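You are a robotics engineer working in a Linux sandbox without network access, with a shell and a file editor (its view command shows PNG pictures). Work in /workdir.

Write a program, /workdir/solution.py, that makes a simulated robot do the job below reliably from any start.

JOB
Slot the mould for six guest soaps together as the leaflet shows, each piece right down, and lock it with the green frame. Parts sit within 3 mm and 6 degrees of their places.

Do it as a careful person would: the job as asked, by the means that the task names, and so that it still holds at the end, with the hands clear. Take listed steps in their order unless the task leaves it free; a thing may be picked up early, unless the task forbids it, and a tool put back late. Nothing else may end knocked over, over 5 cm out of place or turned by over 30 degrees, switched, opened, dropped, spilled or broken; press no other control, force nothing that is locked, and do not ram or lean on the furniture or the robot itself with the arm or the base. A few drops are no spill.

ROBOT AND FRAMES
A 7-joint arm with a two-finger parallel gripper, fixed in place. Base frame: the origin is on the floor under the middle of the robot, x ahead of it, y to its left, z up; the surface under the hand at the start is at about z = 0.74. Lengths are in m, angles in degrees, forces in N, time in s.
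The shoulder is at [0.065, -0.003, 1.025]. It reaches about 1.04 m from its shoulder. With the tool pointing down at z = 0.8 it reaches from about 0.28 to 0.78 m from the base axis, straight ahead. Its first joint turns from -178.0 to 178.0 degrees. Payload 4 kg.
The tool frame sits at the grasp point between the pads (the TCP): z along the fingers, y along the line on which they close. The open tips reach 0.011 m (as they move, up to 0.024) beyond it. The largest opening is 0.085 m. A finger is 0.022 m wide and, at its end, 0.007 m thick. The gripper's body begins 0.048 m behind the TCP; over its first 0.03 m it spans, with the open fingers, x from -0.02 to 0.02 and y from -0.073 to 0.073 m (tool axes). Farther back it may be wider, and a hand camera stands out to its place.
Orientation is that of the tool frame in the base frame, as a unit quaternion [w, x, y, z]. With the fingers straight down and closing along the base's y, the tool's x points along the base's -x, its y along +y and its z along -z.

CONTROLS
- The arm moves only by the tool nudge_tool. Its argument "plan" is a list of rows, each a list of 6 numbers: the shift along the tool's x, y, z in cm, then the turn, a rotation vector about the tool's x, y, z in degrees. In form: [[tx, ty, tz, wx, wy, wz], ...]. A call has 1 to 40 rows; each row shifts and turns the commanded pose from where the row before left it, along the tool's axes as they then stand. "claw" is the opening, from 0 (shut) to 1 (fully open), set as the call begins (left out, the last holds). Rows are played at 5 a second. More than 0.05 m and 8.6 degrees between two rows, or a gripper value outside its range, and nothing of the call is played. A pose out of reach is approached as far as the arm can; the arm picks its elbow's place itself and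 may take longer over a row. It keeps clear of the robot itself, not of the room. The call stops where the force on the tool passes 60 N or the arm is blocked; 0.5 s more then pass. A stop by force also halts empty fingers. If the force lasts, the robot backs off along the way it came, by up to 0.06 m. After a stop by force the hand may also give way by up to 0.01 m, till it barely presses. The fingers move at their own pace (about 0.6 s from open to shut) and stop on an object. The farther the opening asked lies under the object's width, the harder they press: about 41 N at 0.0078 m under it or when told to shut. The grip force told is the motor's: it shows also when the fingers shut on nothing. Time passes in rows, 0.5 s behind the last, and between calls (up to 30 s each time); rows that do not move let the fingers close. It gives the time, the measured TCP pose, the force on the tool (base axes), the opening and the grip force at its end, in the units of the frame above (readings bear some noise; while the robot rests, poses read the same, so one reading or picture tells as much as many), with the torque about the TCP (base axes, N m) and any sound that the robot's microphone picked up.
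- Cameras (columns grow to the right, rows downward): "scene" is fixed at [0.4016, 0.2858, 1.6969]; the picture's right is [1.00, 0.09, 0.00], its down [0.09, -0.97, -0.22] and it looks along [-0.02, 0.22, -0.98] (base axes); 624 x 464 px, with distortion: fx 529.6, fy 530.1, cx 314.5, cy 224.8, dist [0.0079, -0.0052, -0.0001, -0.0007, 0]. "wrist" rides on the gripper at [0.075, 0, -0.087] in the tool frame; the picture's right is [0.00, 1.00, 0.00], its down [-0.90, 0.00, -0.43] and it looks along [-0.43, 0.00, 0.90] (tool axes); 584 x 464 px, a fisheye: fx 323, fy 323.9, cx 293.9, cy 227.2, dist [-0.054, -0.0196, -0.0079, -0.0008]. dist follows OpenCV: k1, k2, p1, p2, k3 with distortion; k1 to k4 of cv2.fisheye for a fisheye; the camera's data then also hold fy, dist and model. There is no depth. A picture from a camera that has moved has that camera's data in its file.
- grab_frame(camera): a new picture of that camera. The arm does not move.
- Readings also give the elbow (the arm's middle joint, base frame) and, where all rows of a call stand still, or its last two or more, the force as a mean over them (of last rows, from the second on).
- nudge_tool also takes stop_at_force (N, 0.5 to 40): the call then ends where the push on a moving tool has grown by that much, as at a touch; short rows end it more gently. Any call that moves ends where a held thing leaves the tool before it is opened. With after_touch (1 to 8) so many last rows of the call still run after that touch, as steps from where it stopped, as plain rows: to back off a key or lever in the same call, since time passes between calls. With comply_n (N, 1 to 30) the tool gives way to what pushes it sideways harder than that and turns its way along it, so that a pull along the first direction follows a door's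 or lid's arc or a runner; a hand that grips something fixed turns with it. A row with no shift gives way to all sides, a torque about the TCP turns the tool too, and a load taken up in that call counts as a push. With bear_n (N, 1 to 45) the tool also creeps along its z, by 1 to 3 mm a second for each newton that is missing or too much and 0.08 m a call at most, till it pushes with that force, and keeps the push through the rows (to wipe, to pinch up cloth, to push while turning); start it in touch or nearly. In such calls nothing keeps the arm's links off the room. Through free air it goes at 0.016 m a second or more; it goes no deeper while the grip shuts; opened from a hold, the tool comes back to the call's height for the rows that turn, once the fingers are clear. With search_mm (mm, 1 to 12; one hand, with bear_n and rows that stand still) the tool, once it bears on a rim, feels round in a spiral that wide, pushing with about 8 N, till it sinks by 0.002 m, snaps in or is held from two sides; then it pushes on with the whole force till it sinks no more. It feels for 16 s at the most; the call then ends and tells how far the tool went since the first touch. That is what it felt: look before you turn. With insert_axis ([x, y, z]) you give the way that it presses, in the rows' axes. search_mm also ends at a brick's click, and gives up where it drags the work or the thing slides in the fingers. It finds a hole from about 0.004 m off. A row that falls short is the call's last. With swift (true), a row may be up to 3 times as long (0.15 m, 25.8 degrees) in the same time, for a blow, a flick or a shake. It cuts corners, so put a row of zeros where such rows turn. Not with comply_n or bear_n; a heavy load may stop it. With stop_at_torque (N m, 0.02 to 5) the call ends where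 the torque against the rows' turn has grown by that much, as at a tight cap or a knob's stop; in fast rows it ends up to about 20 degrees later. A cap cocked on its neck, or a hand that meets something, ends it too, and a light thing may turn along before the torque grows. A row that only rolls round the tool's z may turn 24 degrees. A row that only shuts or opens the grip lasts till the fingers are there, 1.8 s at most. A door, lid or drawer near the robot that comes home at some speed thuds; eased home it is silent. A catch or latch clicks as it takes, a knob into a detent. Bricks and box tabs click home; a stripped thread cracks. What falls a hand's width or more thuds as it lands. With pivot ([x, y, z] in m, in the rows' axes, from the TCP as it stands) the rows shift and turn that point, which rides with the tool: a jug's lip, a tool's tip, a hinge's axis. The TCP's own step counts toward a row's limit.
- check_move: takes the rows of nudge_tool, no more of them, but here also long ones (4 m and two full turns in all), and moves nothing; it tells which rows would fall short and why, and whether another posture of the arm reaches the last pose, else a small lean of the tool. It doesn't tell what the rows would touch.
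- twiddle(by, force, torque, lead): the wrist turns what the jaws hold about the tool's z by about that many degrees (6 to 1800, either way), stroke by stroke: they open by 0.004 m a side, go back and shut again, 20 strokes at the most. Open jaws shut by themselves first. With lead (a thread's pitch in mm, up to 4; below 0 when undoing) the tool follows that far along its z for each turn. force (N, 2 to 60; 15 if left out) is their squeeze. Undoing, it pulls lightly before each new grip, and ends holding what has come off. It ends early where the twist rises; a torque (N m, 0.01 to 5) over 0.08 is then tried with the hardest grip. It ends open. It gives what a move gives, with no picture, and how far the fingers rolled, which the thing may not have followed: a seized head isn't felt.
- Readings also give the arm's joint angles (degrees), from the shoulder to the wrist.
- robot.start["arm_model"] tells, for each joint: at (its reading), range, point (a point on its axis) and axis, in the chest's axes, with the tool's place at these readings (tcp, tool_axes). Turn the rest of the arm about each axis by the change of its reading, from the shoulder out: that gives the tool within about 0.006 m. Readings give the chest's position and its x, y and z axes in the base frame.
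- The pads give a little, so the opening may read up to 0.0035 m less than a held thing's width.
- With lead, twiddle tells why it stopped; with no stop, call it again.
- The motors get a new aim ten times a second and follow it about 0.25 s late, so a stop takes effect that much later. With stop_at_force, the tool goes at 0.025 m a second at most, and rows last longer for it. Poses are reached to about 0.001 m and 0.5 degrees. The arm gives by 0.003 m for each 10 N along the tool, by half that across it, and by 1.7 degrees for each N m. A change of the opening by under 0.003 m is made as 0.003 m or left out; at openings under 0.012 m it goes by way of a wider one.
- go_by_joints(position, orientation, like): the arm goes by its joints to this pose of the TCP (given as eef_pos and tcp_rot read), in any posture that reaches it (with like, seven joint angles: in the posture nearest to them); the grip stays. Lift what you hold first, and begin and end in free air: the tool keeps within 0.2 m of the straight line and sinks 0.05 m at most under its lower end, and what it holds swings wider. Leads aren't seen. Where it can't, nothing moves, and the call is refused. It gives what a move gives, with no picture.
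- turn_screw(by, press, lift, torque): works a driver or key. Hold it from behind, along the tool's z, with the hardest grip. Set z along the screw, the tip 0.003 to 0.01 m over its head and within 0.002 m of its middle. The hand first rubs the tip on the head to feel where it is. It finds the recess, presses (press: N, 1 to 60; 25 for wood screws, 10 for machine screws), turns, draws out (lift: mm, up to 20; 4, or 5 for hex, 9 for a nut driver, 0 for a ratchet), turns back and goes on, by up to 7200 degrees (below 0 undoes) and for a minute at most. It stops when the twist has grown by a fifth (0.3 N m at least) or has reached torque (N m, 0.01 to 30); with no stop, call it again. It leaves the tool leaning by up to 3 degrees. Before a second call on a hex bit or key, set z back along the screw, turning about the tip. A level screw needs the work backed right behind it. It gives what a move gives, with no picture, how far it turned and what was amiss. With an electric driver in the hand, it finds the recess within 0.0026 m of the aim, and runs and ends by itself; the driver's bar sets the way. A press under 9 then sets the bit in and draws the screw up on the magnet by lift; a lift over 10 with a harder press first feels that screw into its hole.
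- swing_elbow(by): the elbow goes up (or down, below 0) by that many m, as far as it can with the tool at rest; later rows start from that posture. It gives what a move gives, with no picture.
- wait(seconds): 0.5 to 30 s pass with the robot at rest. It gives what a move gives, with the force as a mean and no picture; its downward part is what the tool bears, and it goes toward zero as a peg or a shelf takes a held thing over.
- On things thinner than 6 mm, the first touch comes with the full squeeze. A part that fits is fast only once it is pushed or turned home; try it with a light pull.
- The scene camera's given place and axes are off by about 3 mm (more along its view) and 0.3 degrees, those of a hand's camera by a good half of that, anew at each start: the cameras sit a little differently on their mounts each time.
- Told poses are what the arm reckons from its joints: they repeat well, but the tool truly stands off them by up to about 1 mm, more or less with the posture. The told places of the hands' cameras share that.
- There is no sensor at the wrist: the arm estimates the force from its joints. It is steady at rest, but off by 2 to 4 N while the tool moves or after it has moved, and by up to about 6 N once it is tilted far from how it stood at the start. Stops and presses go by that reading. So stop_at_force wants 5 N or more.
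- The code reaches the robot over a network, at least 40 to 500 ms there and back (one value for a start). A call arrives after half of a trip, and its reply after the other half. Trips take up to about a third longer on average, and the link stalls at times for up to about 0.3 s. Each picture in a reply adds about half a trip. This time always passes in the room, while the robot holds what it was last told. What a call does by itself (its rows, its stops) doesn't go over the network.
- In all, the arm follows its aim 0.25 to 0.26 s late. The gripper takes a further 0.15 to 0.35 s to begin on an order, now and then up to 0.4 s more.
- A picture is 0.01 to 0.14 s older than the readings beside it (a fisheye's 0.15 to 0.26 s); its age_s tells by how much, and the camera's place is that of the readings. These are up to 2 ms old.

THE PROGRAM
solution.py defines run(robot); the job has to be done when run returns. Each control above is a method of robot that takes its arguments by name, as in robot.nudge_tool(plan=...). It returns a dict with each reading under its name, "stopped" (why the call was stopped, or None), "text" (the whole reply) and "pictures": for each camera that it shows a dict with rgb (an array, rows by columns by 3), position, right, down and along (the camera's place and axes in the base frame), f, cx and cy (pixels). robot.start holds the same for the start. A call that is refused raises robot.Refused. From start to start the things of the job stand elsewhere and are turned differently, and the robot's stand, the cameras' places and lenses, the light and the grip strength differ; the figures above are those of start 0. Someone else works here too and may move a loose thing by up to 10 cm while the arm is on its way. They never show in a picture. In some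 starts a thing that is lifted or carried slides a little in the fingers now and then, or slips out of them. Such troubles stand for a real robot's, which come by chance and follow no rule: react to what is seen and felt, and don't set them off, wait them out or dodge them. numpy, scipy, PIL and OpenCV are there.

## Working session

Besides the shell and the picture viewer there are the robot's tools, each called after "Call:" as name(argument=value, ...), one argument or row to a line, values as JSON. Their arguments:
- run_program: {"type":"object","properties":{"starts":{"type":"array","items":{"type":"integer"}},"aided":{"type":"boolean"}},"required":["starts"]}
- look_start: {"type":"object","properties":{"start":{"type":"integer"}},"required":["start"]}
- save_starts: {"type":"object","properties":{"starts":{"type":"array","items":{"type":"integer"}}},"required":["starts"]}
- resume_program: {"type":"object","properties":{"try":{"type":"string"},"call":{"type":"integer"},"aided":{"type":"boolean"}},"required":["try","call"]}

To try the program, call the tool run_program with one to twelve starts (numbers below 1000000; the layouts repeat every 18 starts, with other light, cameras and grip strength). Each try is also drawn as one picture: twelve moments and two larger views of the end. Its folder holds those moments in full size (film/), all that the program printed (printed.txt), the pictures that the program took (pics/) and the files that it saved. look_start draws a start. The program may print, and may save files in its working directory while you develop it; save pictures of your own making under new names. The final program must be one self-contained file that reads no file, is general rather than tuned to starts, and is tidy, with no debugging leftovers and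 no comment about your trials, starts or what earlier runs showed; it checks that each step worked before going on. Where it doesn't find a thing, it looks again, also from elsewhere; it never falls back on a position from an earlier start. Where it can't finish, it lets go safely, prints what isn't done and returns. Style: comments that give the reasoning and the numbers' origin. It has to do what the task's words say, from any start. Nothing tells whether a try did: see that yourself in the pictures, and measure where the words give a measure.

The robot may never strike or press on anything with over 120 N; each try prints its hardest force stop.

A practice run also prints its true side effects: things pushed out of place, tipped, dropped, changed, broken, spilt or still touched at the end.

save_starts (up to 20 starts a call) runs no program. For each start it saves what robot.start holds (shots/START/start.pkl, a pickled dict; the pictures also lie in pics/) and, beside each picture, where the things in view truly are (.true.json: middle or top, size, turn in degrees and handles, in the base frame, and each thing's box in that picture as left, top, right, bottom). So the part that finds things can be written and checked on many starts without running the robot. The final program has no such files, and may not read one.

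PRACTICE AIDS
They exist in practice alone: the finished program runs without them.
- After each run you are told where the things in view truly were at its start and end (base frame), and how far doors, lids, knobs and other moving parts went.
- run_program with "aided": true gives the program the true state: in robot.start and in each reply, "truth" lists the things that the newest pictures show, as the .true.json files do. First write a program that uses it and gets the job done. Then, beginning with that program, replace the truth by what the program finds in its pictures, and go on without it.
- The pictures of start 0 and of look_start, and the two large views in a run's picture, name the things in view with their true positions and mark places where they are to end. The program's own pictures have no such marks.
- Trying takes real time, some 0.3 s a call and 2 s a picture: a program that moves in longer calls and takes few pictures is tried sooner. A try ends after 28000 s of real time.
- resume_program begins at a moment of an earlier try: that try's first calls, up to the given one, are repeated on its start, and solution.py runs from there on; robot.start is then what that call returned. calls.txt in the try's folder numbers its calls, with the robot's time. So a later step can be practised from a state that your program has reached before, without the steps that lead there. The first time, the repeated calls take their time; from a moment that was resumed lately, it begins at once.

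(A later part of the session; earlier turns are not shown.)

```bash
cd /workdir; cat dev/p6_job.py
```

```text
# ---------------------------------------------------------------- the job

PADS = pose(z=0.012)            # the middle of what the shut pads cover, in the tool frame
IN_PLANE = np.array([1, 0, 1, 0, 1, 0])     # the ways in which a piece can slide between the pads
CLEAR = 3.5 * MM      # over a rim: more than the error in a held piece's height
DIP = 5 * MM          # under a rim: enough to tell a caught end from a free one although arm and pads give
# Shifts along and across (mm) at which a caught piece is tried again; the steps are smaller than the play.
DITHER = [(0, 0), (0.3, 0.4), (0.5, -0.7), (0.5, 1.1), (1.0, 0), (-0.7, 0), (0.8, -1.4)]


class Moved(Exception):
    """The mould is not where it was last seen."""


def hovering(half, offset, heights):
    """A piece's pose over its seat from its lengthwise shift, its ends' shifts across and their heights."""
    shift, *across = offset
    return pose(shift, np.mean(across), np.mean(heights), yaw=(across[0] - across[1]) / (2 * half) / DEG,
                pitch=(heights[1] - heights[0]) / (2 * half) / DEG)


class Job(Planner):
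    def __init__(self, robot):
        super().__init__(robot)
        # A held piece hangs on the pinch, which lies between the pads with its z pointing down the piece.
        self.pinch, self.anchor = Body(None, PADS, HAND), PADS
        self.held, self.width, self.misses = None, 0.0, 0

    # ------------------------------------------------------------ taking and setting down

    @property
    def in_hand(self):
        return self.held.world(np.eye(4))

    def spot(self, view, piece):
        """Fit a piece that is about to be gripped; if it is not where it was last seen, look further."""
        if piece.parent is self.base or piece is self.frame:
            thing = piece.chain()[-1]
            there = self.settle(view, thing)
            if not there:
                self.find(thing)
            return there
        before = piece.local
        self.scene.search(view, piece, spread(5, 3, 0, 0, 0, 1))
        self.scene.fit([view], {piece: IN_RACK})
        there = self.scene.match(view, [piece]) > 0.4
        say("   spot", piece.shape.name, "match %.2f" % self.scene.match(view, [piece]), mmdeg(gap(before, piece.local)), vs_truth(self, piece, view))  #DBG
        snap(self, view, "spot")  #DBG
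        if not there:
            piece.local = before
            self.lose(piece)
        return there

    def close_on(self, piece, hold):
        """Look at an upright piece from just above, go down and shut the fingers; tells whether they hold it."""
        self.arm.travel(raised(piece.world() @ hold, 0.04), claw=claw(OPEN))
        if not self.spot(self.arm.look(), piece):
            return False
        grasp = piece.world() @ hold
        self.arm.move(raised(grasp, 0.03))
        self.arm.trim()
        if self.arm.move(grasp, step=0.005, stop_at_force=10):
            self.arm.grip(0)
            say("   width %.4f" % self.arm.opening, self.arm.reading["grip_force"], self.arm.reading["wrist_force"])  #DBG
            if -3.5 * MM < self.arm.opening - FITS[piece.shape].thickness < 2 * MM:
                return True
        self.let_go()
        self.lose(piece)
        return False

    def let_go(self, opening=OPEN):
        self.arm.grip(opening)
        self.arm.move(self.arm.aim @ pose(z=-0.045), step=0.015)

    def take(self, piece, in_hand, width):
        self.seats.pop(piece, None)
        self.pinch.local = self.anchor = PADS @ pose(pitch=np.arctan2(-in_hand[0, 2], -in_hand[2, 2]) / DEG)
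        piece.parent, piece.local = self.pinch, inv(self.anchor) @ in_hand
        self.held, self.arm.holding, self.width = piece, True, width

    def pick(self, piece, hold):
        if not self.close_on(piece, hold):
            return False
        # The pads square the piece up between them; within their plane it stays as it stood.
        stood = gap(self.arm.tool @ PADS, piece.world() @ hold @ PADS) * IN_PLANE
        self.take(piece, PADS @ twist(stood) @ inv(hold @ PADS), self.arm.opening)
        self.arm.move(raised(self.arm.aim, 0.025), step=0.008)
        return True

    def watch_held(self, view, slides=None):
        """Fit the held piece near its last place. Where it hangs clear, slides tells how far to look besides."""
        piece, pinch, leeway = self.held, self.pinch, FITS[self.held.shape].leeway
        if piece.shape is SIDE:
            # If its ledge slides out from between the pads, they close up and centre it anew.
            piece.local, self.width = piece.local @ pose(y=(self.arm.opening - self.width) / 2), self.arm.opening
        pinch.local = self.anchor
        self.scene.search(view, pinch, spread(0, 0, 3, 0, 0, 0))
        self.scene.fit([view], {pinch: (leeway, self.anchor)}, radii=(3, 2, 1.5, 1.5))
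        if slides is not None:
            self.follow_slide(view, slides)
        else: say("   held %.2f" % self.scene.match(view, [piece]), mmdeg(gap(self.anchor, pinch.local)), vs_truth(self, piece, view))  #DBG

    def follow_slide(self, view, slides):
        """Look for the held piece farther down the pads, and take a clearly better fit there for a slide."""
        piece, pinch = self.held, self.pinch
        wide = FITS[piece.shape].leeway + slides * [0.15, 0, 1, 0, 1, 0]

        def merit():
            # A plate's ends are easily confused with edges behind them, but then its thickness looks wrong.
            return self.scene.match(view, [piece]) - 0.1 * max(0, abs(self.scene.sag(view, piece)) / MM - 2)

        tries = [(merit() + 0.1, pinch.local)]
        pinch.local = pinch.local @ pose(z=0.005)
        for _ in range(2):
            pinch.local = pinch.local @ pose(z=self.scene.sag(view, piece))
        # First close to where its thickness puts it, then at all places at which the pads could still hold it.
        for start, limits in (pinch.local, slides / [3, 1, 3, 1, 1, 1]), (self.anchor @ pose(z=0.01), slides):
            pinch.local = start
            for scale in (1, 0.4):
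                self.scene.search(view, pinch, limits * scale)
            self.scene.fit([view], {pinch: (wide, self.anchor)}, radii=(3, 2, 1.5, 1.5))
            tries.append((merit(), pinch.local))
        pinch.local = max(tries, key=lambda t: t[0])[1]
        slid = gap(self.anchor, pinch.local) * IN_PLANE
        say("   held", np.array([t[0] for t in tries]), mmdeg(gap(self.anchor, pinch.local)), "sag %.1f" % (self.scene.sag(view, piece) * 1e3), "w %.4f" % self.arm.opening, vs_truth(self, piece, view), "SLID" * int(np.linalg.norm(slid[:3]) > 2.5 * MM))  #DBG
        if (np.abs(slid) > spread(1.5, 1.5, 1.5, 1, 1, 1)).any():
            pinch.local, piece.local = pinch.local @ inv(twist(slid)), twist(slid) @ piece.local

    def set_down(self, place, opening=OPEN):
        """Lower the held piece to a place and let go; if it is caught on a rack's rail, try a little aside."""
        piece = self.held
        if not self.arm.reach_round(raised(place @ inv(self.in_hand), 0.04)):
            raise Unfinished(f"a {piece.shape.name} could not be carried back")
        if place[2, 2] > 0.9:
            view = self.arm.look()
            self.watch_held(view, spread(5, 0, 14, 0, 8, 0))
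            snap(self, view, "set down")  #DBG
        for across, turn in ((0, 0), (0.8, 0), (-0.8, 0), (0, 0.6), (0, -0.6), (1.6, 0), (-1.6, 0), (0, 0)):
            goal = place @ pose(y=across * MM, yaw=turn) @ inv(self.in_hand)
            self.arm.move(raised(goal, 0.018), step=0.008, stop_at_force=10)
            self.arm.trim()
            self.arm.move(raised(goal, -MM), step=0.003, stop_at_force=6)
            say("   set down", across, turn, mmdeg(gap(goal, self.arm.tool)), "%.1f" % ((self.arm.tool[2, 3] - goal[2, 3]) * 1e3), self.arm.reading["wrist_force"])  #DBG
            # The rails are 12 mm high.
            if self.arm.tool[2, 3] < goal[2, 3] + 6 * MM:
                break
        self.unhand()
        self.let_go(opening)

    def unhand(self):
        """The held piece is about to leave the hand, or has left it: a look will have to tell where it is."""
        self.lose(self.held)
        self.held, self.arm.holding = None, False

    def put_back(self):
        say("PUT BACK")  #DBG
        self.set_down(min((self.homes[self.held] @ pose(yaw=turn) for turn in (0, 180)),
                          key=lambda place: self.strain(raised(place @ inv(self.in_hand), 0.04))))

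    # ------------------------------------------------------------ putting things right

    def stand_up(self, side):
        """Set a tipped side upright by shutting the fingers on it where it should stand."""
        say("STAND UP")  #DBG
        hold = self.easiest_hold(side)
        self.arm.travel(raised(self.base.local @ self.seats[side] @ hold, 0.04), claw=0.5)
        if self.spot(self.arm.look(), side) and self.tipped(side):
            if self.arm.move(self.base.local @ self.seats[side] @ hold, step=0.005, stop_at_force=10):
                self.arm.grip(0)
                side.local = self.seats[side]
            self.let_go()
            self.settle(self.arm.look(), self.base)

    def take_out(self):
        """Undo the latest step, which stands in the way of an earlier one."""
        piece = max(self.seats, key=lambda p: ORDER.index(p.shape))
        say("TAKE OUT", piece.shape.name)  #DBG
        if self.pick(piece, self.easiest_hold(piece)):
            self.arm.move(raised(self.arm.aim, 0.03), step=0.008)
            self.put_back()

    def rescue(self, piece, avoid=()):
        """Take a stray one step back towards its home; tells whether there was a way to."""
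        grasp, place = self.way_back(piece, list(avoid), self.misses)
        if grasp is None:
            return False
        say("RESCUE", piece.shape.name, "opening %.0f cost %.1f" % (grasp.opening * 1e3, grasp.cost), "tilt %.0f" % angle((piece.local @ grasp.entry)[:3, 2], [0, 0, -1]), "to", place[:3, 3].round(3).tolist(), "up %.2f" % place[2, 2], "clock", self.arm.reading["clock"])  #DBG
        if self.arm.reach_round(piece.local @ grasp.entry @ pose(z=-0.035), claw=claw(grasp.opening)):
            view = self.arm.look()
            before = piece.local  #DBG
            self.scene.fit([view], {piece: spread(0.7, 0.7, 0.7, 0.3, 0.3, 0.3)}, radii=(4, 3, 2, 1.5))
            say("   before grasp %.2f" % self.scene.match(view, [piece], (0, 2)), mmdeg(gap(before, piece.local)))  #DBG
            snap(self, view, "grasp")  #DBG
            self.arm.move(piece.local @ grasp.entry @ pose(z=-0.027))
            self.arm.trim()
            self.arm.move(piece.local @ grasp.entry, step=0.003, stop_at_force=8)
            say("   at grasp", mmdeg(gap(piece.local @ grasp.entry, self.arm.tool)), self.arm.reading["wrist_force"])  #DBG
            snap(self, self.arm.look(), "entry")  #DBG
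            if within(piece.local @ grasp.entry, self.arm.tool, spread(5, 5, 5, 5, 5, 5)):
                shut = piece.local @ grasp.shut
                self.arm.move(shut, step=0.003, stop_at_force=8)
                self.arm.grip(0)
                say("   width %.4f" % self.arm.opening, self.arm.reading["wrist_force"])  #DBG
                self.take(piece, inv(grasp.squared), grasp.width)
                lifted = self.arm.move(raised(shut, 0.04), step=0.005, stop_at_force=20)
                say("   lifted", lifted, "width %.4f" % self.arm.opening)  #DBG
                snap(self, self.arm.look(), "lifted")  #DBG
                # A side is 5 mm thinner below its ledge, and the pads give by up to 3.5 mm.
                if lifted and -9 * MM < self.arm.opening - grasp.width < 3 * MM:
                    self.set_down(place, grasp.opening)
                    self.misses = 0
                    return True
                self.arm.move(shut, step=0.005, stop_at_force=8)
                self.unhand()
            self.let_go(grasp.opening)
        if piece not in self.missing:
            self.lose(piece)
        self.misses += 1
        return True

    def slide(self, piece):
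        """Press on a stray that is hemmed in and slide it out; tells whether there was a way to."""
        press, shift = self.way_out(piece)
        if press is None:
            return False
        say("SLIDE", piece.shape.name, shift[:2, 3] * 1e3, "tilt %.0f" % angle(press[:3, 2], [0, 0, -1]), "clock", self.arm.reading["clock"])  #DBG
        if self.arm.reach_round(raised(press, 0.03), claw=0):
            self.arm.move(raised(press, -MM), step=0.003, stop_at_force=6)
            say("   at press", mmdeg(gap(press, self.arm.tool)), self.arm.reading["wrist_force"])  #DBG
            snap(self, self.arm.look(), "press")  #DBG
            if self.arm.tool[2, 3] < press[2, 3] + 6 * MM:
                # The force reading errs by up to 4 N in motion, so 8 N are sure to keep the tips down.
                self.arm.move(shift @ self.arm.aim, step=0.004, bear_n=8)
                say("   slid", (self.arm.tool - press)[:3, 3] * 1e3, self.arm.reading["wrist_force"])  #DBG
                piece.local, self.arm.aim = shift @ piece.local, self.arm.tool
                snap(self, self.arm.look(), "slid")  #DBG
            self.arm.move(raised(self.arm.aim, 0.04), step=0.01)
            self.arm.trim()
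        self.lose(piece)
        self.misses = 0
        return True

    def clear_up(self):
        """Get at a stray, the uppermost first; if need be, by moving the frame or undoing a step."""
        strays = sorted(self.strays, key=lambda p: -apply(p.local, p.shape.middle)[2])
        ways = (self.rescue, self.slide) if self.misses < 3 else (self.slide, self.rescue)
        if any(way(stray) for way, stray in product(ways, strays)):
            return
        stray = strays[0]
        to_frame, to_base = (self.room(stray.shape, stray.local, [b]) for b in (self.frame, self.base))
        loose = self.frame not in strays and self.frame not in self.seats
        if loose and 0 < to_frame < 0.08 and self.rescue(self.frame, avoid=[Body(FRAME, self.frame.local)]):
            return
        if to_base > 0.03 or not self.seats or self.frame in strays:
            raise Unfinished(f"a {stray.shape.name} lies where the hand cannot take it")
        self.take_out()
        self.lose(stray)

    def bring_near(self):
        """Draw the mould in by a side till every seat is within reach; the frame may have to make way first."""
        way = self.nearer_way()
        say("BRING NEAR", (way[1] - self.base.local)[:2, 3] * 1e3, "room to frame %.3f" % min(self.room(BASE, place, [self.frame]) for place in way))  #DBG
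        if min(self.room(BASE, place, [self.frame]) for place in way) < 4 * MM:
            if self.rescue(self.frame, avoid=[Body(BASE, place) for place in way]):
                return
        side = min(self.sides(), key=lambda p: apart(p.world()[:3, 3], self.arm.shoulder))
        if self.close_on(side, self.easiest_hold(side)):
            start = self.arm.tool
            self.arm.move(pose(*(way[1] - self.base.local)[:2, 3]) @ self.arm.aim, step=0.005, stop_at_force=20)
            self.base.local = pose(*(self.arm.tool - start)[:2, 3]) @ self.base.local
            self.let_go()
            if not self.settle(self.arm.look(), self.base, turn=5):
                self.find(self.base)

    # ------------------------------------------------------------ fitting

    def drift(self, piece, seat):
        """How far the parts that receive the piece stand off their places: x and y at its two ends."""
        fit = FITS[piece.shape]
        if fit.guide is None:
            return np.zeros((2, 2))
        guides = [p for p in self.seats if p.shape is fit.guide]
        drifts = []
        for mark in apply(seat, fit.marks):
            guide = min(guides, key=lambda p: apart(self.seats[p][:3, 3], mark))
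            drifts.append(apply(inv(seat) @ guide.local @ inv(self.seats[guide]), mark)[:2])
        drifts = np.reshape(drifts - fit.marks[:, :2], (2, -1, 2)).mean(1)
        drifts[:, 1] += (drifts[:, 1] - drifts[:, 1].mean()) * (fit.half / fit.marks[0, 0] - 1)
        return drifts

    def insert(self, piece, seat):
        """Lower the held piece into its seat; tells whether it got there.

        Nothing is chamfered and the play is under a millimetre, about the arm's own step. So the piece
        goes in one end first, that end shifted clear of its wall; then it is shifted back to bring the
        other end clear, and levelled. Each of these steps is a light touch that a picture checks. If the
        piece was caught on a rim, it is lifted out and tried again a little to one side.
        """
        fit = FITS[piece.shape]
        # The end that the camera sees best goes first.
        lead_end = pose(yaw=0 if (inv(self.in_hand) @ CAMERA)[0, 3] > 0 else 180)
        seat = seat @ lead_end
        tips = np.array([[fit.half, 0, 0], [-fit.half, 0, 0]])

        def tool_at(heights, offset=(0, 0, 0), by=slice(None)):
            offset = np.r_[rest[by].mean(), self.drift(piece, seat)[:, 1]] + offset
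            return self.base.local @ seat @ hovering(fit.half, offset, heights) @ lead_end @ inv(self.in_hand)

        def ends_seen(clear=False):
            view = self.arm.look()
            self.watch_held(view, spread(3, 0, 12, 0, 3, 0) if clear else None)
            if not self.settle(view, self.base, reach=4, turn=1.5, least=0.5 if clear else 0.2):
                raise Moved
            ends = apply(inv(self.base.local @ seat) @ piece.world(view.tool) @ lead_end, tips) - tips
            ends[:, :2] -= self.drift(piece, seat)
            say("      seen x", ends[:, 0] * 1e3, "y", ends[:, 1] * 1e3, "z", ends[:, 2] * 1e3, "F", self.arm.reading["wrist_force"], "drift", self.drift(piece, seat).T.ravel() * 1e3)  #DBG
            return ends

        rim = fit.rims[0]
        low, high = rim - DIP, rim + CLEAR
        # Each stage: the lengthwise shift, the ends that come down on a rim, their heights before and after.
        stages = [(-fit.lead, [0], (high, high + DIP + CLEAR), (low, high)), (fit.lead, [1], (low, high), (low, low))]
        stages += [(0, [0, 1], (r + CLEAR,) * 2, (r - DIP,) * 2) for r in fit.rims[1:]]
        rest = self.drift(piece, seat)[:, 0]
        # The first look is from above the mould's 63 mm, in case someone has moved it.
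        self.arm.travel(tool_at((max(rim + 0.025, 0.07 - seat[2, 3]),) * 2), pivot=self.in_hand)
        ends_seen(clear=True)
        fails, sense = [0] * len(stages), [1] * len(stages)
        n, aside = 0, np.zeros(2)
        while n < len(stages):
            if max(fails) == len(DITHER) or any(map(self.tipped, self.sides())):
                return False
            shift, entering, before, after = stages[n]
            along, across = np.multiply(DITHER[fails[n]], MM)
            # The second end is tried round the line on which the first went in.
            aside = aside * (n == 1) + across * sense[n] * np.array([n != 1, 1])
            offset = np.r_[shift + along * (np.sign(shift) or 1), aside]
            upthrust = self.arm.upthrust
            self.arm.move(tool_at(before, offset, entering), step=0.004, stop_at_force=12)
            if n == 0:
                self.arm.trim()
                ends_seen()
                rest, upthrust = self.drift(piece, seat)[:, 0], self.arm.upthrust
            free = self.arm.move(tool_at(after, offset, entering), step=0.002, stop_at_force=8)
            say("PECK", piece.shape.name, n, fails, offset * 1e3)  #DBG
            ends = ends_seen()
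            # At rest, the force reading wanders by about 2 N from one small move to the next.
            entered = free and self.arm.upthrust < upthrust + 2.8 and (ends[:, 2] < np.add(after, 0.45 * DIP)).all()
            if entered and n == 1 and fit.guide is SIDE and piece is not self.frame:
                # An end that missed its groove is not caught: it pushes the light side out by the 2.15 mm
                # that it should reach into the groove, and would tip it further down.
                self.arm.move(tool_at((rim - 0.012,) * 2), step=0.003, stop_at_force=8)
                ends_seen()
                say("      pushed", (self.drift(piece, seat)[:, 0] - rest) * [1e3, -1e3])  #DBG
                entered = ((self.drift(piece, seat)[:, 0] - rest) * [1, -1]).max() < 1.2 * MM
            if entered:
                n += 1
                continue
            say("   FAILED", free, "%.1f" % (self.arm.upthrust - upthrust))  #DBG
            if fails[n] == 0:
                sense[n] = -np.sign(ends[entering, 1].mean())
            fails[n], n = fails[n] + 1, 0
            self.arm.move(raised(self.arm.aim, tool_at((rim + 0.02,) * 2)[2, 3] - self.arm.aim[2, 3]), step=0.005)
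            ends_seen(clear=True)
        self.arm.move(tool_at((min(after[0], fit.release + 5 * MM),) * 2), step=0.004, stop_at_force=12)
        self.arm.move(tool_at((fit.release,) * 2), step=0.002, stop_at_force=12)
        say("HOME", piece.shape.name)  #DBG
        # Well under the last rim nothing is left to catch it; the check after letting go tells the rest.
        return (ends_seen()[:, 2] < min(0.4 * fit.rims[-1], 0.01)).all()

    def place(self, piece, seat):
        """Try a few times to get the held piece into its seat; tells whether it is there."""
        for _ in range(3):
            if any(map(self.tipped, self.sides())):
                break
            try:
                if self.insert(piece, seat):
                    return True
            except Moved:
                say("MOVED")  #DBG
                self.find(self.base)
                if self.seat_strain(piece.shape, self.base.local @ seat, inv(self.in_hand)) > 8:
                    break
        return False

    def fit_next(self, shape):
        piece, hold, seat = self.plan(shape)
        if not self.pick(piece, hold):
            return
        if not self.place(piece, seat):
            return self.put_back()
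        piece.local, piece.parent = level(inv(self.base.local) @ piece.world(self.arm.tool), seat[2, 3]), self.base
        self.seats[piece], self.held = seat, None
        self.let_go()
        # A second picture, from 6 cm aside, tells the piece's height.
        above, here = self.arm.look(), self.arm.aim
        inward = np.sign((inv(here) @ self.base.local)[1, 3] or 1)
        self.arm.travel(raised(here, TABLE_Z + 0.15 - here[2, 3]) @ pose(y=0.06 * inward))
        self.audit([above, self.arm.look()], fresh=piece)

    # ------------------------------------------------------------ the whole

    def step(self):
        """Do the most urgent thing: first whatever has gone wrong, then the leaflet's next step."""
        due = next(shape for shape in ORDER if self.free_seats(shape))
        if self.missing and self.locate():
            if self.seats and not self.missing:
                self.audit(self.look_round(self.base.local))
        elif self.strays:
            self.clear_up()
        elif self.missing:
            raise Unfinished(f"the {self.missing[0].shape.name} has gone astray and was not found")
        elif any(ORDER.index(piece.shape) > ORDER.index(due) for piece in self.seats):
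            self.take_out()
        elif any(map(self.tipped, self.sides())):
            self.stand_up(next(filter(self.tipped, self.sides())))
        elif self.seats and self.out_of_reach(self.base.local) > 4:
            self.bring_near()
        else:
            self.fit_next(due)

    def prepare(self):
        self.arm.straighten()
        self.arm.grip(OPEN)
        self.calibrate()
        self.find(self.frame)
        for rack in self.racks:
            self.take_stock(rack)

    def assemble(self):
        # Eight steps do it if nothing goes wrong, and a fallen piece takes about six more.
        for _ in range(60):
            if len(self.seats) == len(self.pieces):
                return
            try:
                self.step()
            except Dropped:
                say("DROPPED", self.arm.reading["stopped"], self.arm.reading["eef_pos"], self.arm.reading["clock"])  #DBG
                self.unhand()
        raise Unfinished("too many tries have failed")

    def withdraw(self):
        """Set down gently whatever is still held, and take the hand clear."""
        if self.held is not None:
            self.arm.holding = False
            self.arm.travel(raised(self.homes[self.held] @ inv(self.in_hand), 0.04))
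            self.arm.move(raised(self.arm.aim, -0.041), step=0.003, stop_at_force=6)
            self.let_go(max(OPEN, self.arm.opening + 0.01))
        self.arm.move(self.arm.aloft(self.arm.aim))


def run(robot):
    job = Job(robot)
    try:
        job.prepare()
        job.assemble()
    except (Unfinished, robot.Refused) as reason:
        left = ", ".join(piece.shape.name for piece in job.pieces if piece not in job.seats)
        print(f"Not done: {reason}. Not in the mould: {left}.")
    job.withdraw()
```

```bash
cd /workdir; cat dev/p2_vision.py
```

```text
# ---------------------------------------------------------------- seeing

# The hand camera's told place in the tool frame; its view leans 25.5 degrees towards the fingers.
CAMERA = pose(0.075, 0, -0.087, pitch=-25.5) @ pose(yaw=90)


def camera_pose(picture):
    T = pose(*picture["position"])
    T[:3, :3] = Rotation.from_matrix(np.c_[picture["right"], picture["down"], picture["along"]]).as_matrix()
    return T


def hues(rgb):
    logs = np.log(rgb + 0.02)
    return logs[..., [0, 2]] - logs[..., 1:2]


class View:
    """One picture with its camera."""

    def __init__(self, picture, told, opening):
        self.lens, self.told, self.opening = picture, told, opening
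        self.rgb = np.asarray(picture["rgb"], np.float32) / 255
        self.on_hand = picture.get("model") == "fisheye"
        self.tool = told @ inv(CAMERA) if self.on_hand else None
        # Blur mixes light, not grey levels: only with the gamma undone does an edge stay in its place.
        self.light = cv2.GaussianBlur(self.rgb ** 2.2, (0, 0), 0.6)
        # The table top, by far the largest blue thing, tells the camera's colour cast and exposure.
        colours = self.rgb[::3, ::3][self.rgb[::3, ::3, 2] > 0.3]
        every = hues(colours)
        blueness = every[:, 1] - every[:, 0]
        table = (blueness > 0.6 * np.percentile(blueness, 90)) & (every[:, 1] > 0)
        self.cast = np.median(every[table], axis=0) - BLUE if table.sum() > 500 else np.zeros(2)
        self.exposure = np.median(colours[table, 1]) if table.sum() > 500 else 0.55

    def project(self, points):
        """Pixels of points given in the camera's axes."""
        lens, k = self.lens, self.lens["dist"]
        x, y, z = points.T
        if self.on_hand:
            r = np.hypot(x, y) + 1e-12
            a = np.arctan2(r, z)
            scale = a * (1 + k[0] * a ** 2 + k[1] * a ** 4 + k[2] * a ** 6 + k[3] * a ** 8) / r
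            u, v = x * scale, y * scale
        else:
            x, y = x / np.maximum(z, 1e-3), y / np.maximum(z, 1e-3)
            r2 = np.minimum(x * x + y * y, 2.0)
            scale = 1 + k[0] * r2 + k[1] * r2 ** 2 + k[4] * r2 ** 3
            u = x * scale + 2 * k[2] * x * y + k[3] * (r2 + 2 * x * x)
            v = y * scale + 2 * k[3] * x * y + k[2] * (r2 + 2 * y * y)
        return np.c_[lens["f"] * u + lens["cx"], lens["fy"] * v + lens["cy"]]

    def rays(self, pixels):
        """Unit rays of pixels in the camera's axes; the lens bends them alike all round its centre."""
        centre = np.array([self.lens["cx"], self.lens["cy"]])
        angles = np.linspace(0, 62 if self.on_hand else 45, 99) * DEG
        radii = self.project(np.c_[np.sin(angles), 0 * angles, np.cos(angles)])[:, 0] - centre[0]
        out = (pixels - centre) * [1, self.lens["f"] / self.lens["fy"]]
        radius = np.linalg.norm(out, axis=1) + 1e-9
        off_axis = np.interp(radius, radii, angles)
        return np.c_[out * (np.sin(off_axis) / radius)[:, None], np.cos(off_axis)]

    def covers(self, points, pixels):
        """Which points fall within the picture; the fisheye's round field ends at about 57 degrees."""
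        rows, columns = self.rgb.shape[:2]
        ahead = points[:, 2] > np.cos(57 * DEG) * np.linalg.norm(points, axis=1)
        return ahead & (pixels > 3).all(1) & (pixels < [columns - 4, rows - 4]).all(1)

    def likeness(self, rgb, hue, width):
        """How near these colours are to a hue, from 0 to 1."""
        return np.exp(-0.5 * ((hues(rgb) - self.cast - hue) ** 2).sum(-1) / width ** 2)

    def edges(self, outline, radius):
        """Offsets along the outline's normals, in quarter pixels, and at each the slope of the light and
        the contrast in grey levels. An edge with another hue on its inner side counts for less."""
        steps = np.arange(-radius - 2, radius + 2.01, 0.25)
        across = outline.pixels[:, None] + steps[:, None] * outline.normals[:, None]
        along = np.c_[-outline.normals[:, 1], outline.normals[:, 0]][:, None]
        light = np.maximum(np.mean([cv2.remap(self.light, (across + side * along).astype(np.float32), None,
                                              cv2.INTER_CUBIC, borderMode=cv2.BORDER_REPLICATE)
                                    for side in (-1, 0, 1)], axis=0), 0)
        grey = light ** (1 / 2.2)
        slope = np.linalg.norm(light[:, 9:-3] - light[:, 3:-9], axis=2)
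        contrast = 255 * np.linalg.norm(grey[:, 9:-3] - grey[:, 3:-9], axis=2) / 1.5
        like = self.likeness(grey, outline.body.shape.hue, 0.2)
        own = np.where(outline.inner[:, None], np.minimum(like[:, :-12], like[:, 12:]), like[:, :-12])
        return steps[6:-6], slope, contrast, 0.15 + 0.85 * own

    def nearest_edges(self, outline, radius):
        """For each point: the offset in pixels to the most likely edge, and how sure that edge is (0 to 1)."""
        steps, slope, contrast, own = self.edges(outline, radius)
        peak = np.zeros(slope.shape, bool)
        peak[:, 2:-2] = (slope[:, 2:-2] >= slope[:, 1:-3]) & (slope[:, 2:-2] > slope[:, 3:-1])
        merit = peak * contrast * own * np.exp(-0.5 * (steps / radius) ** 2)
        row, best = np.arange(len(merit)), np.clip(merit.argmax(1), 2, len(steps) - 3)
        a, b, c = slope[row, best - 2], slope[row, best], slope[row, best + 2]
        offset = steps[best] + 0.5 * np.clip(0.5 * (a - c) / np.minimum(a - 2 * b + c, -1e-9), -1, 1)
        # Grain alone gives a contrast of about 2 grey levels.
        sure = np.clip((contrast[row, best] - 2) / 8, 0, 1) * np.minimum(2 * own[row, best], 1)
        return offset, sure * (merit.max(1) > 0)


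class Outline:
    """The edge points of one body that a view should show."""

    def __init__(self, body, index, view, camera):
        self.body, self.ways = body, body.shape.ways[index]
        place = inv(camera) @ body.world(view.tool)
        self.points = apply(place, body.shape.points[index])
        self.pixels = view.project(self.points)
        slopes = np.stack([(view.project(self.points + 1e-6 * e) - self.pixels) / 1e-6 for e in np.eye(3)], 2)
        tangents = np.einsum("nij,nj->ni", slopes, self.ways @ place[:3, :3].T)
        length = np.linalg.norm(tangents, axis=1) + 1e-9
        self.normals = np.c_[-tangents[:, 1], tangents[:, 0]] / length[:, None]
        self.pull = np.einsum("ni,nij->nj", self.normals, slopes)
        # Normals point away from the body; swell is how many pixels an edge moves as the body grows.
        swell = (self.pull * (body.shape.outs[index] @ place[:3, :3].T)).sum(1)
        sign = np.where(swell < 0, -1, 1)[:, None]
        self.normals, self.pull, self.swell = self.normals * sign, self.pull * sign, np.abs(swell)
        # An inner edge has a face of the body in view on either side, and often hardly any contrast.
        sight = (inv(place)[:3, 3] - body.shape.points[index]) * body.shape.outs[index]
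        self.inner = (sight > 0.1 * np.linalg.norm(sight, axis=1)[:, None]).sum(1) == 2
        # An edge seen end-on tells nothing, and one on the underside is blurred by its own shadow.
        self.weight = np.clip(length / np.linalg.norm(self.pull, axis=1) / 0.5, 0, 1) ** 2
        if not body.held():
            heights = apply(body.world(), body.shape.points[index])[:, 2] - body.shape.lowest(body.world())
            self.weight *= np.where(heights < 1.5 * MM, 0.2, 1)
        # The camera lies in the plane of a held plate, so only edges across the plate tell how it has slid.
        self.blind = np.zeros((len(index), 6), bool)
        if body.held() and body.shape is not FRAME:
            self.blind[:, [0, 2, 4]] = self.ways[:, 1:2] == 0

    def jacobian(self, frame):
        """Pixels that the points move along their normals per twist of a frame (given in camera axes)."""
        pull = self.pull @ frame[:3, :3]
        return np.c_[pull, np.cross(apply(inv(frame), self.points), pull)] * ~self.blind


CELL = 3 * MM


def plan_grid(middle):
    steps = np.arange(-0.6, 0.6, CELL)
    return np.stack(np.meshgrid(middle[0] + steps, middle[1] + steps), -1)


def stencil(outlines, yaw):
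    """Convex outlines, turned by yaw and filled in on a small grid round their origin."""
    mask = np.zeros((99, 99), np.float32)
    for corners in outlines:
        hull = cv2.convexHull(np.int32((corners @ pose(yaw=yaw)[:2, :2].T / CELL + 49) * 16))
        cv2.fillConvexPoly(mask, hull, 1, shift=4)
    return mask


class Scene:
    """What is known of the things, and the fitting of their edges to pictures."""

    def __init__(self):
        self.bodies = []
        self.mount = np.zeros(6)

    def camera(self, view):
        return view.told @ twist(self.mount) if view.on_hand else view.told

    def present(self, view):
        return [b for b in self.bodies if view.on_hand or not b.held()]

    def screens(self, view):
        """The shapes that can hide something in a view, with their places."""
        hand = [(blinkers(round(view.opening / MM)), view.tool)] if view.on_hand else []
        return [(b.shape, b.world(view.tool)) for b in self.present(view)] + hand

    def visible(self, view, camera, points):
        """Which points of the room are in the picture and behind neither the hand nor a known thing."""
        seen, eye = apply(inv(camera), points), camera[:3, 3]
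        index = np.flatnonzero(view.covers(seen, view.project(seen)))
        for shape, place in self.screens(view):
            index = index[shape.hit(place, eye, points[index] - eye) >= 1]
        return index

    def outlines(self, view, camera, bodies):
        """The outlines of these bodies, of what they carry, and of what is in the hand."""
        found = []
        for body in self.present(view):
            if not body.held() and not any(b in bodies for b in body.chain()):
                continue
            index = self.visible(view, camera, apply(body.world(view.tool), body.shape.points))
            if len(index):
                found.append(Outline(body, index, view, camera))
        if found:
            # Two edges less than 3 pixels apart merge in the blur and pull each other off.
            every = np.vstack([o.pixels for o in found])
            tree = cKDTree(every)
            for o in found:
                distance, other = tree.query(o.pixels, k=12, distance_upper_bound=5)
                steps = every[np.minimum(other, len(every) - 1)] - o.pixels[:, None]
                across = np.abs(np.einsum("nkj,nj->nk", steps, o.normals))
                along = np.sqrt(np.maximum((steps ** 2).sum(2) - across ** 2, 0))
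                crowded = ((distance < 5) & (across > 0.5) & (across < 3) & (along > 1.5)).any(1)
                o.weight = o.weight * np.where(crowded, 0.5 if o.body.held() else 0.1, 1)
        return found

    def fit(self, views, free, radii=(4, 3, 2, 1.5, 1.5), mount=None, slack=None):
        """Move the free bodies till their edges lie on those of the pictures.

        free maps a body to its spread, or to (spread, expected pose). With mount, the hand camera's
        seat is fitted too; with slack, each picture may have been taken that far from where it is told.
        """
        bodies = list(free)
        sigma = [free[b][0] if isinstance(free[b], tuple) else free[b] for b in bodies]
        expected = [free[b][1] if isinstance(free[b], tuple) else b.local for b in bodies]
        fixed = np.full(6, 1e-9)
        sigma += [fixed if mount is None else mount] + [fixed if slack is None else slack] * len(views)
        # Blur makes a body look a little fatter or thinner. That must not pass for its being nearer or
        # farther, so each body has a swell as a further unknown.
        stiffness = np.r_[np.concatenate(sigma), np.full(len(bodies), 0.15 * MM)] ** -2.0
        slips = np.zeros((len(views), 6))
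        seat = 6 * len(bodies)
        for radius in radii:
            off = np.concatenate([gap(e, b.local) for e, b in zip(expected, bodies)]
                                 + [self.mount * (mount is not None), slips.ravel(), np.zeros(len(bodies))])
            normal, pull = np.diag(stiffness), -stiffness * off
            for n, view in enumerate(views):
                shift = view.tool @ twist(slips[n]) @ inv(view.tool) if view.on_hand else np.eye(4)
                camera = shift @ self.camera(view)
                for o in self.outlines(view, camera, bodies):
                    movers = [b for b in o.body.chain() if b in free]
                    if not movers:
                        continue
                    offset, sure = view.nearest_edges(o, radius)
                    # Edge places are good to about half a pixel; faint and far-off ones count less.
                    weight = o.weight * sure ** 2 / (1 + (offset / (0.3 * radius)) ** 2) / 0.5 ** 2
                    J = np.zeros((len(offset), len(off)))
                    for b in movers:
                        at = 6 * bodies.index(b)
                        J[:, at:at + 6] = o.jacobian(inv(camera) @ b.world(view.tool))
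                    J[:, bodies.index(movers[0]) - len(bodies)] = o.swell
                    if view.on_hand:
                        J[:, seat:seat + 6] = -o.jacobian(np.eye(4))
                        J[:, seat + 6 * n + 6:seat + 6 * n + 12] = -o.jacobian(inv(CAMERA))
                    normal += J.T @ (J * weight[:, None])
                    pull += J.T @ (weight * offset)
            step = np.linalg.solve(normal, pull)
            self.swells = step[-len(bodies):] * 1e3  #DBG
            step = step[:-len(bodies)].reshape(-1, 6)
            for b, s in zip(bodies, step):
                b.local = b.local @ twist(s)
            self.mount = self.mount + step[len(bodies)]
            slips += step[len(bodies) + 1:]
        return slips

    def match(self, view, bodies, ways=(0, 1)):
        """The share of these bodies' edges that the picture shows within a pixel.

        A thing that was shifted along its length still matches with its long edges, so the edges that
        run along two of its axes are counted apart and the worse share is told.
        """
        hits, due = np.zeros(2), np.zeros(2)
        for o in self.outlines(view, self.camera(view), bodies):
            if o.body in bodies:
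                offset, sure = view.nearest_edges(o, 2)
                hit = (np.abs(offset) < 1) * sure
                kinds = o.ways[:, ways] * (o.weight * np.where(o.inner, 0.25 + 0.75 * sure, 1))[:, None]
                hits, due = hits + hit @ kinds, due + kinds.sum(0)
        overall = hits.sum() / max(due.sum(), 10)
        return ((hits + 2 * overall) / (due + 2)).min()

    def search(self, view, body, limits):
        """Try all poses of a body (with what it carries) within limits, in three of its six ways."""
        camera = self.camera(view)
        mine = [o for o in self.outlines(view, camera, [body]) if body in o.body.chain()]
        if not mine:
            return
        ways = np.flatnonzero(limits)
        J = np.vstack([o.jacobian(inv(camera) @ body.world(view.tool))[:, ways] for o in mine])
        # Edges across the body are few, but they alone tell where it is along its length.
        weight = np.concatenate([o.weight * (2 - o.ways[:, 0]) for o in mine])
        radius = int(np.clip((np.abs(J) @ limits[ways]).max(), 4, 60))
        found = [view.edges(o, radius) for o in mine]
        steps = found[0][0]
        merit = weight[:, None] * np.vstack([(0.3 + np.tanh(contrast / 15)) * own for _, _, contrast, own in found])
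        # The grid is so fine that most points move by 1.5 pixels at the most from node to node.
        counts = np.clip(np.percentile(np.abs(J), 97, axis=0) * limits[ways] / 1.5, 1, 16).astype(int)
        grid = np.stack(np.meshgrid(*[np.linspace(-1, 1, 2 * c + 1) for c in counts]), -1).reshape(-1, len(ways))
        # Among poses that look alike, the one nearest to the present one wins.
        score = -np.linalg.norm(grid, axis=1)
        grid = (grid * limits[ways]).astype(np.float32)
        for j, m in zip(J.astype(np.float32), merit):
            score += m[np.clip(np.rint((grid @ j - steps[0]) * 4).astype(int), 0, len(steps) - 1)]
        body.local = body.local @ twist(np.eye(6)[:, ways] @ grid[score.argmax()])

    def sag(self, view, plate):
        """How much lower a held plate hangs than believed, by how thick it looks; good to about 2 mm."""
        camera = self.camera(view)
        place = inv(camera) @ plate.world(view.tool)
        for o in self.outlines(view, camera, []):
            offset, sure = view.nearest_edges(o, 3)
            x, y, z = apply(inv(place), o.points).T
            # The two long edges of its top face, from the fingers to the end under the camera.
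            top = (o.ways[:, 0] == 1) & (z > plate.shape.high[2] - 0.1 * MM) & (x * inv(place)[0, 3] > 0)
            rims = [top & (y * side > 1.5 * MM) & (sure > 0.5) for side in (1, -1)]
            if plate.shape is not FRAME and min(rim.sum() for rim in rims) > 3:
                excess, gain = (sum(np.median(pixels[rim]) for rim in rims) for pixels in (offset, o.pull @ place[:3, 2]))
                return -excess / gain
        return 0.0

    def chart(self, view, grid, hue, z):
        """How like a hue the picture is at the nodes of a level grid."""
        seen = apply(inv(self.camera(view)), np.c_[grid.reshape(-1, 2), np.full(grid.size // 2, z)])
        pixels = view.project(seen)
        pixels = np.where(view.covers(seen, pixels)[:, None], pixels, -9).reshape(grid.shape)
        return cv2.remap(view.likeness(view.rgb, hue, 0.13).astype(np.float32), pixels.astype(np.float32), None,
                         cv2.INTER_LINEAR)

    def sweep(self, view, body, count=2):
        """The few flat poses at which the picture's colours look most like the body with all it carries."""
        camera = self.camera(view)
        grid = plan_grid(camera[:3, 3] + camera[:3, 2] * (TABLE_Z - camera[2, 3]) / min(camera[2, 2], -0.5))
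        flat = pose(*body.local[:2, 3], yaw=heading(body.local))
        layers = {}
        for part in self.bodies:
            if body in part.chain():
                corners = apply(inv(flat) @ part.world(), part.shape.corners)
                top = round(float(corners[..., 2].max(1).min()), 3)
                layers.setdefault((part.shape.hue, top), []).extend(corners[..., :2])
        charts = [self.chart(view, grid, hue, top) for hue, top in layers]
        best, yaws = np.full(grid.shape[:2], -np.inf), np.zeros(grid.shape[:2])
        for yaw in range(0, 360, 6):
            score = 0
            for chart, outlines in zip(charts, layers.values()):
                # The hue counts for a pose inside the outline, and against it in a band 12 mm wide round it.
                mask = stencil(outlines, yaw)
                band = cv2.dilate(mask, cv2.getStructuringElement(cv2.MORPH_ELLIPSE, (9, 9))) - mask
                score = score + cv2.filter2D(chart, -1, mask / mask.sum() - band / band.sum()) / len(charts)
            yaws[score > best] = yaw
            best = np.maximum(best, score)
        found = []
        for _ in range(count):
            at = np.unravel_index(best.argmax(), best.shape)
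            found.append((best[at], pose(*grid[at], yaw=yaws[at]) @ inv(flat) @ body.local))
            best[np.linalg.norm(grid - grid[at], axis=2) < 0.04] = -np.inf
        return found


class Traces:
    """What a view says of a piece that has gone astray, for every second pixel.

    evidence is 1 where the colour is the piece's although something else should be seen, -1 where it is
    the colour that should be seen, and 0 where that cannot be told. depth is the way to what should be seen.
    """

    def __init__(self, scene, view, hue):
        self.view, self.camera = view, scene.camera(view)
        rgb = cv2.GaussianBlur(view.rgb, (0, 0), 1.0)[::2, ::2]
        size = rgb.shape[:2]
        pixels = 2.0 * np.indices(size)[::-1].reshape(2, -1).T
        rays = view.rays(pixels)
        self.rays = rays @ self.camera[:3, :3].T
        depth, due = np.full(len(rays), np.inf), np.tile(BLUE, (len(rays), 1))
        for shape, place in scene.screens(view):
            hit = shape.hit(place, self.camera[:3, 3], self.rays)
            due[hit < depth] = shape.hue or hue
            depth = np.minimum(depth, hit)
        seen = hues(rgb).reshape(-1, 2) - view.cast
        own, other = np.linalg.norm(seen - hue, axis=1), np.linalg.norm(seen - due, axis=1)
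        # Dark pixels have no hue to speak of, and next to a known thing of the same hue nothing is sure.
        unsure = cv2.dilate(np.uint8((due == hue).all(1)).reshape(size), np.ones((5, 5))).ravel() > 0
        brightness = rgb.max(2).ravel() / view.exposure
        most = 1.0 * (own < 0.2) * (brightness > 0.35) * ~unsure
        # The gloss on the dark base looks just like a white piece in the shade.
        most[(due == BROWN).all(1) & (brightness < 1) & (hue == WHITE)] *= 0.1
        self.evidence = (np.clip((other - own) / 0.12, -1, most) * view.covers(rays, pixels)).reshape(size)
        self.depth = depth.reshape(size)

    def patches(self, shape):
        """The middles of the patches that may be this shape, largest first; they are taken as 2 cm high."""
        count, labels = cv2.connectedComponents(
            cv2.morphologyEx(np.uint8(self.evidence > 0.5), cv2.MORPH_OPEN, np.ones((2, 2))))
        eye, found = self.camera[:3, 3], []
        for label in range(1, count):
            rays = self.rays[labels.ravel() == label]
            way = (TABLE_Z + 0.02 - eye[2]) / min(rays[:, 2].mean(), -0.2)
            found.append((len(rays) * (2 * way / self.view.lens["f"]) ** 2, eye + way * rays.mean(0)))
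        most = 3 * np.sort(shape.high - shape.low)[1:].prod()
        return [middle for size, middle in sorted(found, key=lambda f: -f[0]) if 100 * MM ** 2 < size < most]

    def explained(self, shape, near, turns, middles, margin):
        """For many poses: the solid angle of the evidence round a place that the shape's hull covers."""
        eye, half = self.camera[:3, 3], shape.high - shape.middle + margin
        index = np.flatnonzero(self.evidence > 0.5)
        index = index[np.linalg.norm(np.cross(self.rays[index], near - eye), axis=1) < 2 * half[0]]
        stride = len(index) // 100 + 1
        enter, leave = 0, self.depth.flat[index[::stride]] + 2 * MM
        for axes, size in zip(turns.transpose(2, 0, 1), half):
            slopes = axes @ self.rays[index[::stride]].T
            centre, reach = (axes * (middles - eye)).sum(1, keepdims=True) / slopes, size / np.abs(slopes)
            enter, leave = np.maximum(enter, centre - reach), np.minimum(leave, centre + reach)
        return (enter < leave).sum(1) * stride * (2 / self.view.lens["f"]) ** 2

    def refuted(self, shape, points, turns, middles):
        """For many poses: the solid angle of the shape that would show where it doesn't, from points in it."""
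        seen = apply(inv(self.camera), (points @ turns.transpose(0, 2, 1) + middles[:, None]).reshape(-1, 3))
        column, row = np.clip(np.rint(self.view.project(seen) / 2).astype(int), 0, np.flip(self.depth.shape) - 1).T
        # What a known thing hides says next to nothing.
        hidden = np.linalg.norm(seen, axis=1) > self.depth[row, column] + 2 * MM
        against = np.where(hidden, 0.01, np.maximum(-self.evidence[row, column], 0)).reshape(len(turns), -1).mean(1)
        sight = np.einsum("nij,ni->nj", turns, middles - self.camera[:3, 3])
        sizes = shape.boxes[:, 1] - shape.boxes[:, 0]
        faces = (sizes.prod(1)[:, None] / sizes).sum(0)
        return against * (np.abs(sight) @ faces) / np.linalg.norm(sight, axis=1) ** 3


def hunt(traces, shape, near, rng):
    """The pose, turned any way, at which a shape near this place best covers its traces in all views.

    Random poses are bred: the best twentieth of each round is copied with ever smaller changes.
    """
    points = rng.uniform(shape.low, shape.high, (2000, 3))
    points = points[shape.holds(points)][:120] - shape.middle
    corners = shape.corners.reshape(-1, 3) - shape.middle
    count = 1000
    turns = Rotation.from_quat(rng.normal(size=(count, 4))).as_matrix()
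    middles = near + rng.normal(size=(count, 3)) * [0.02, 0.02, 0.03]
    # The patch may be just one end of it, since a side hardly shows against a rack of the same wood.
    middles[::2] -= np.einsum("nij,nj->ni", turns, rng.choice(points, count))[::2]
    for scale in np.geomspace(1, 0.07, 28):
        # Nothing lies under the table, or higher than on top of the mould.
        lowest = (turns[:, 2] @ corners.T).min(1)
        middles[:, 2] = np.clip(middles[:, 2], TABLE_Z - lowest, TABLE_Z + 0.07 - lowest)
        order = np.argsort(sum(t.refuted(shape, points, turns, middles)
                               - t.explained(shape, near, turns, middles, 3 * MM * scale) for t in traces))
        best = pose(*middles[order[0]])
        best[:3, :3] = turns[order[0]]
        parents, vigour = order[np.arange(count) % (count // 20)], scale * rng.uniform(0, 1, (count, 1))
        middles = middles[parents] + rng.normal(size=(count, 3)) * 0.015 * vigour
        changes = Rotation.from_rotvec(rng.normal(size=(count, 3)) * [40, 20, 20] * DEG * vigour)
        turns = turns[parents] @ changes.as_matrix()
    return best @ pose(*-shape.middle)
```

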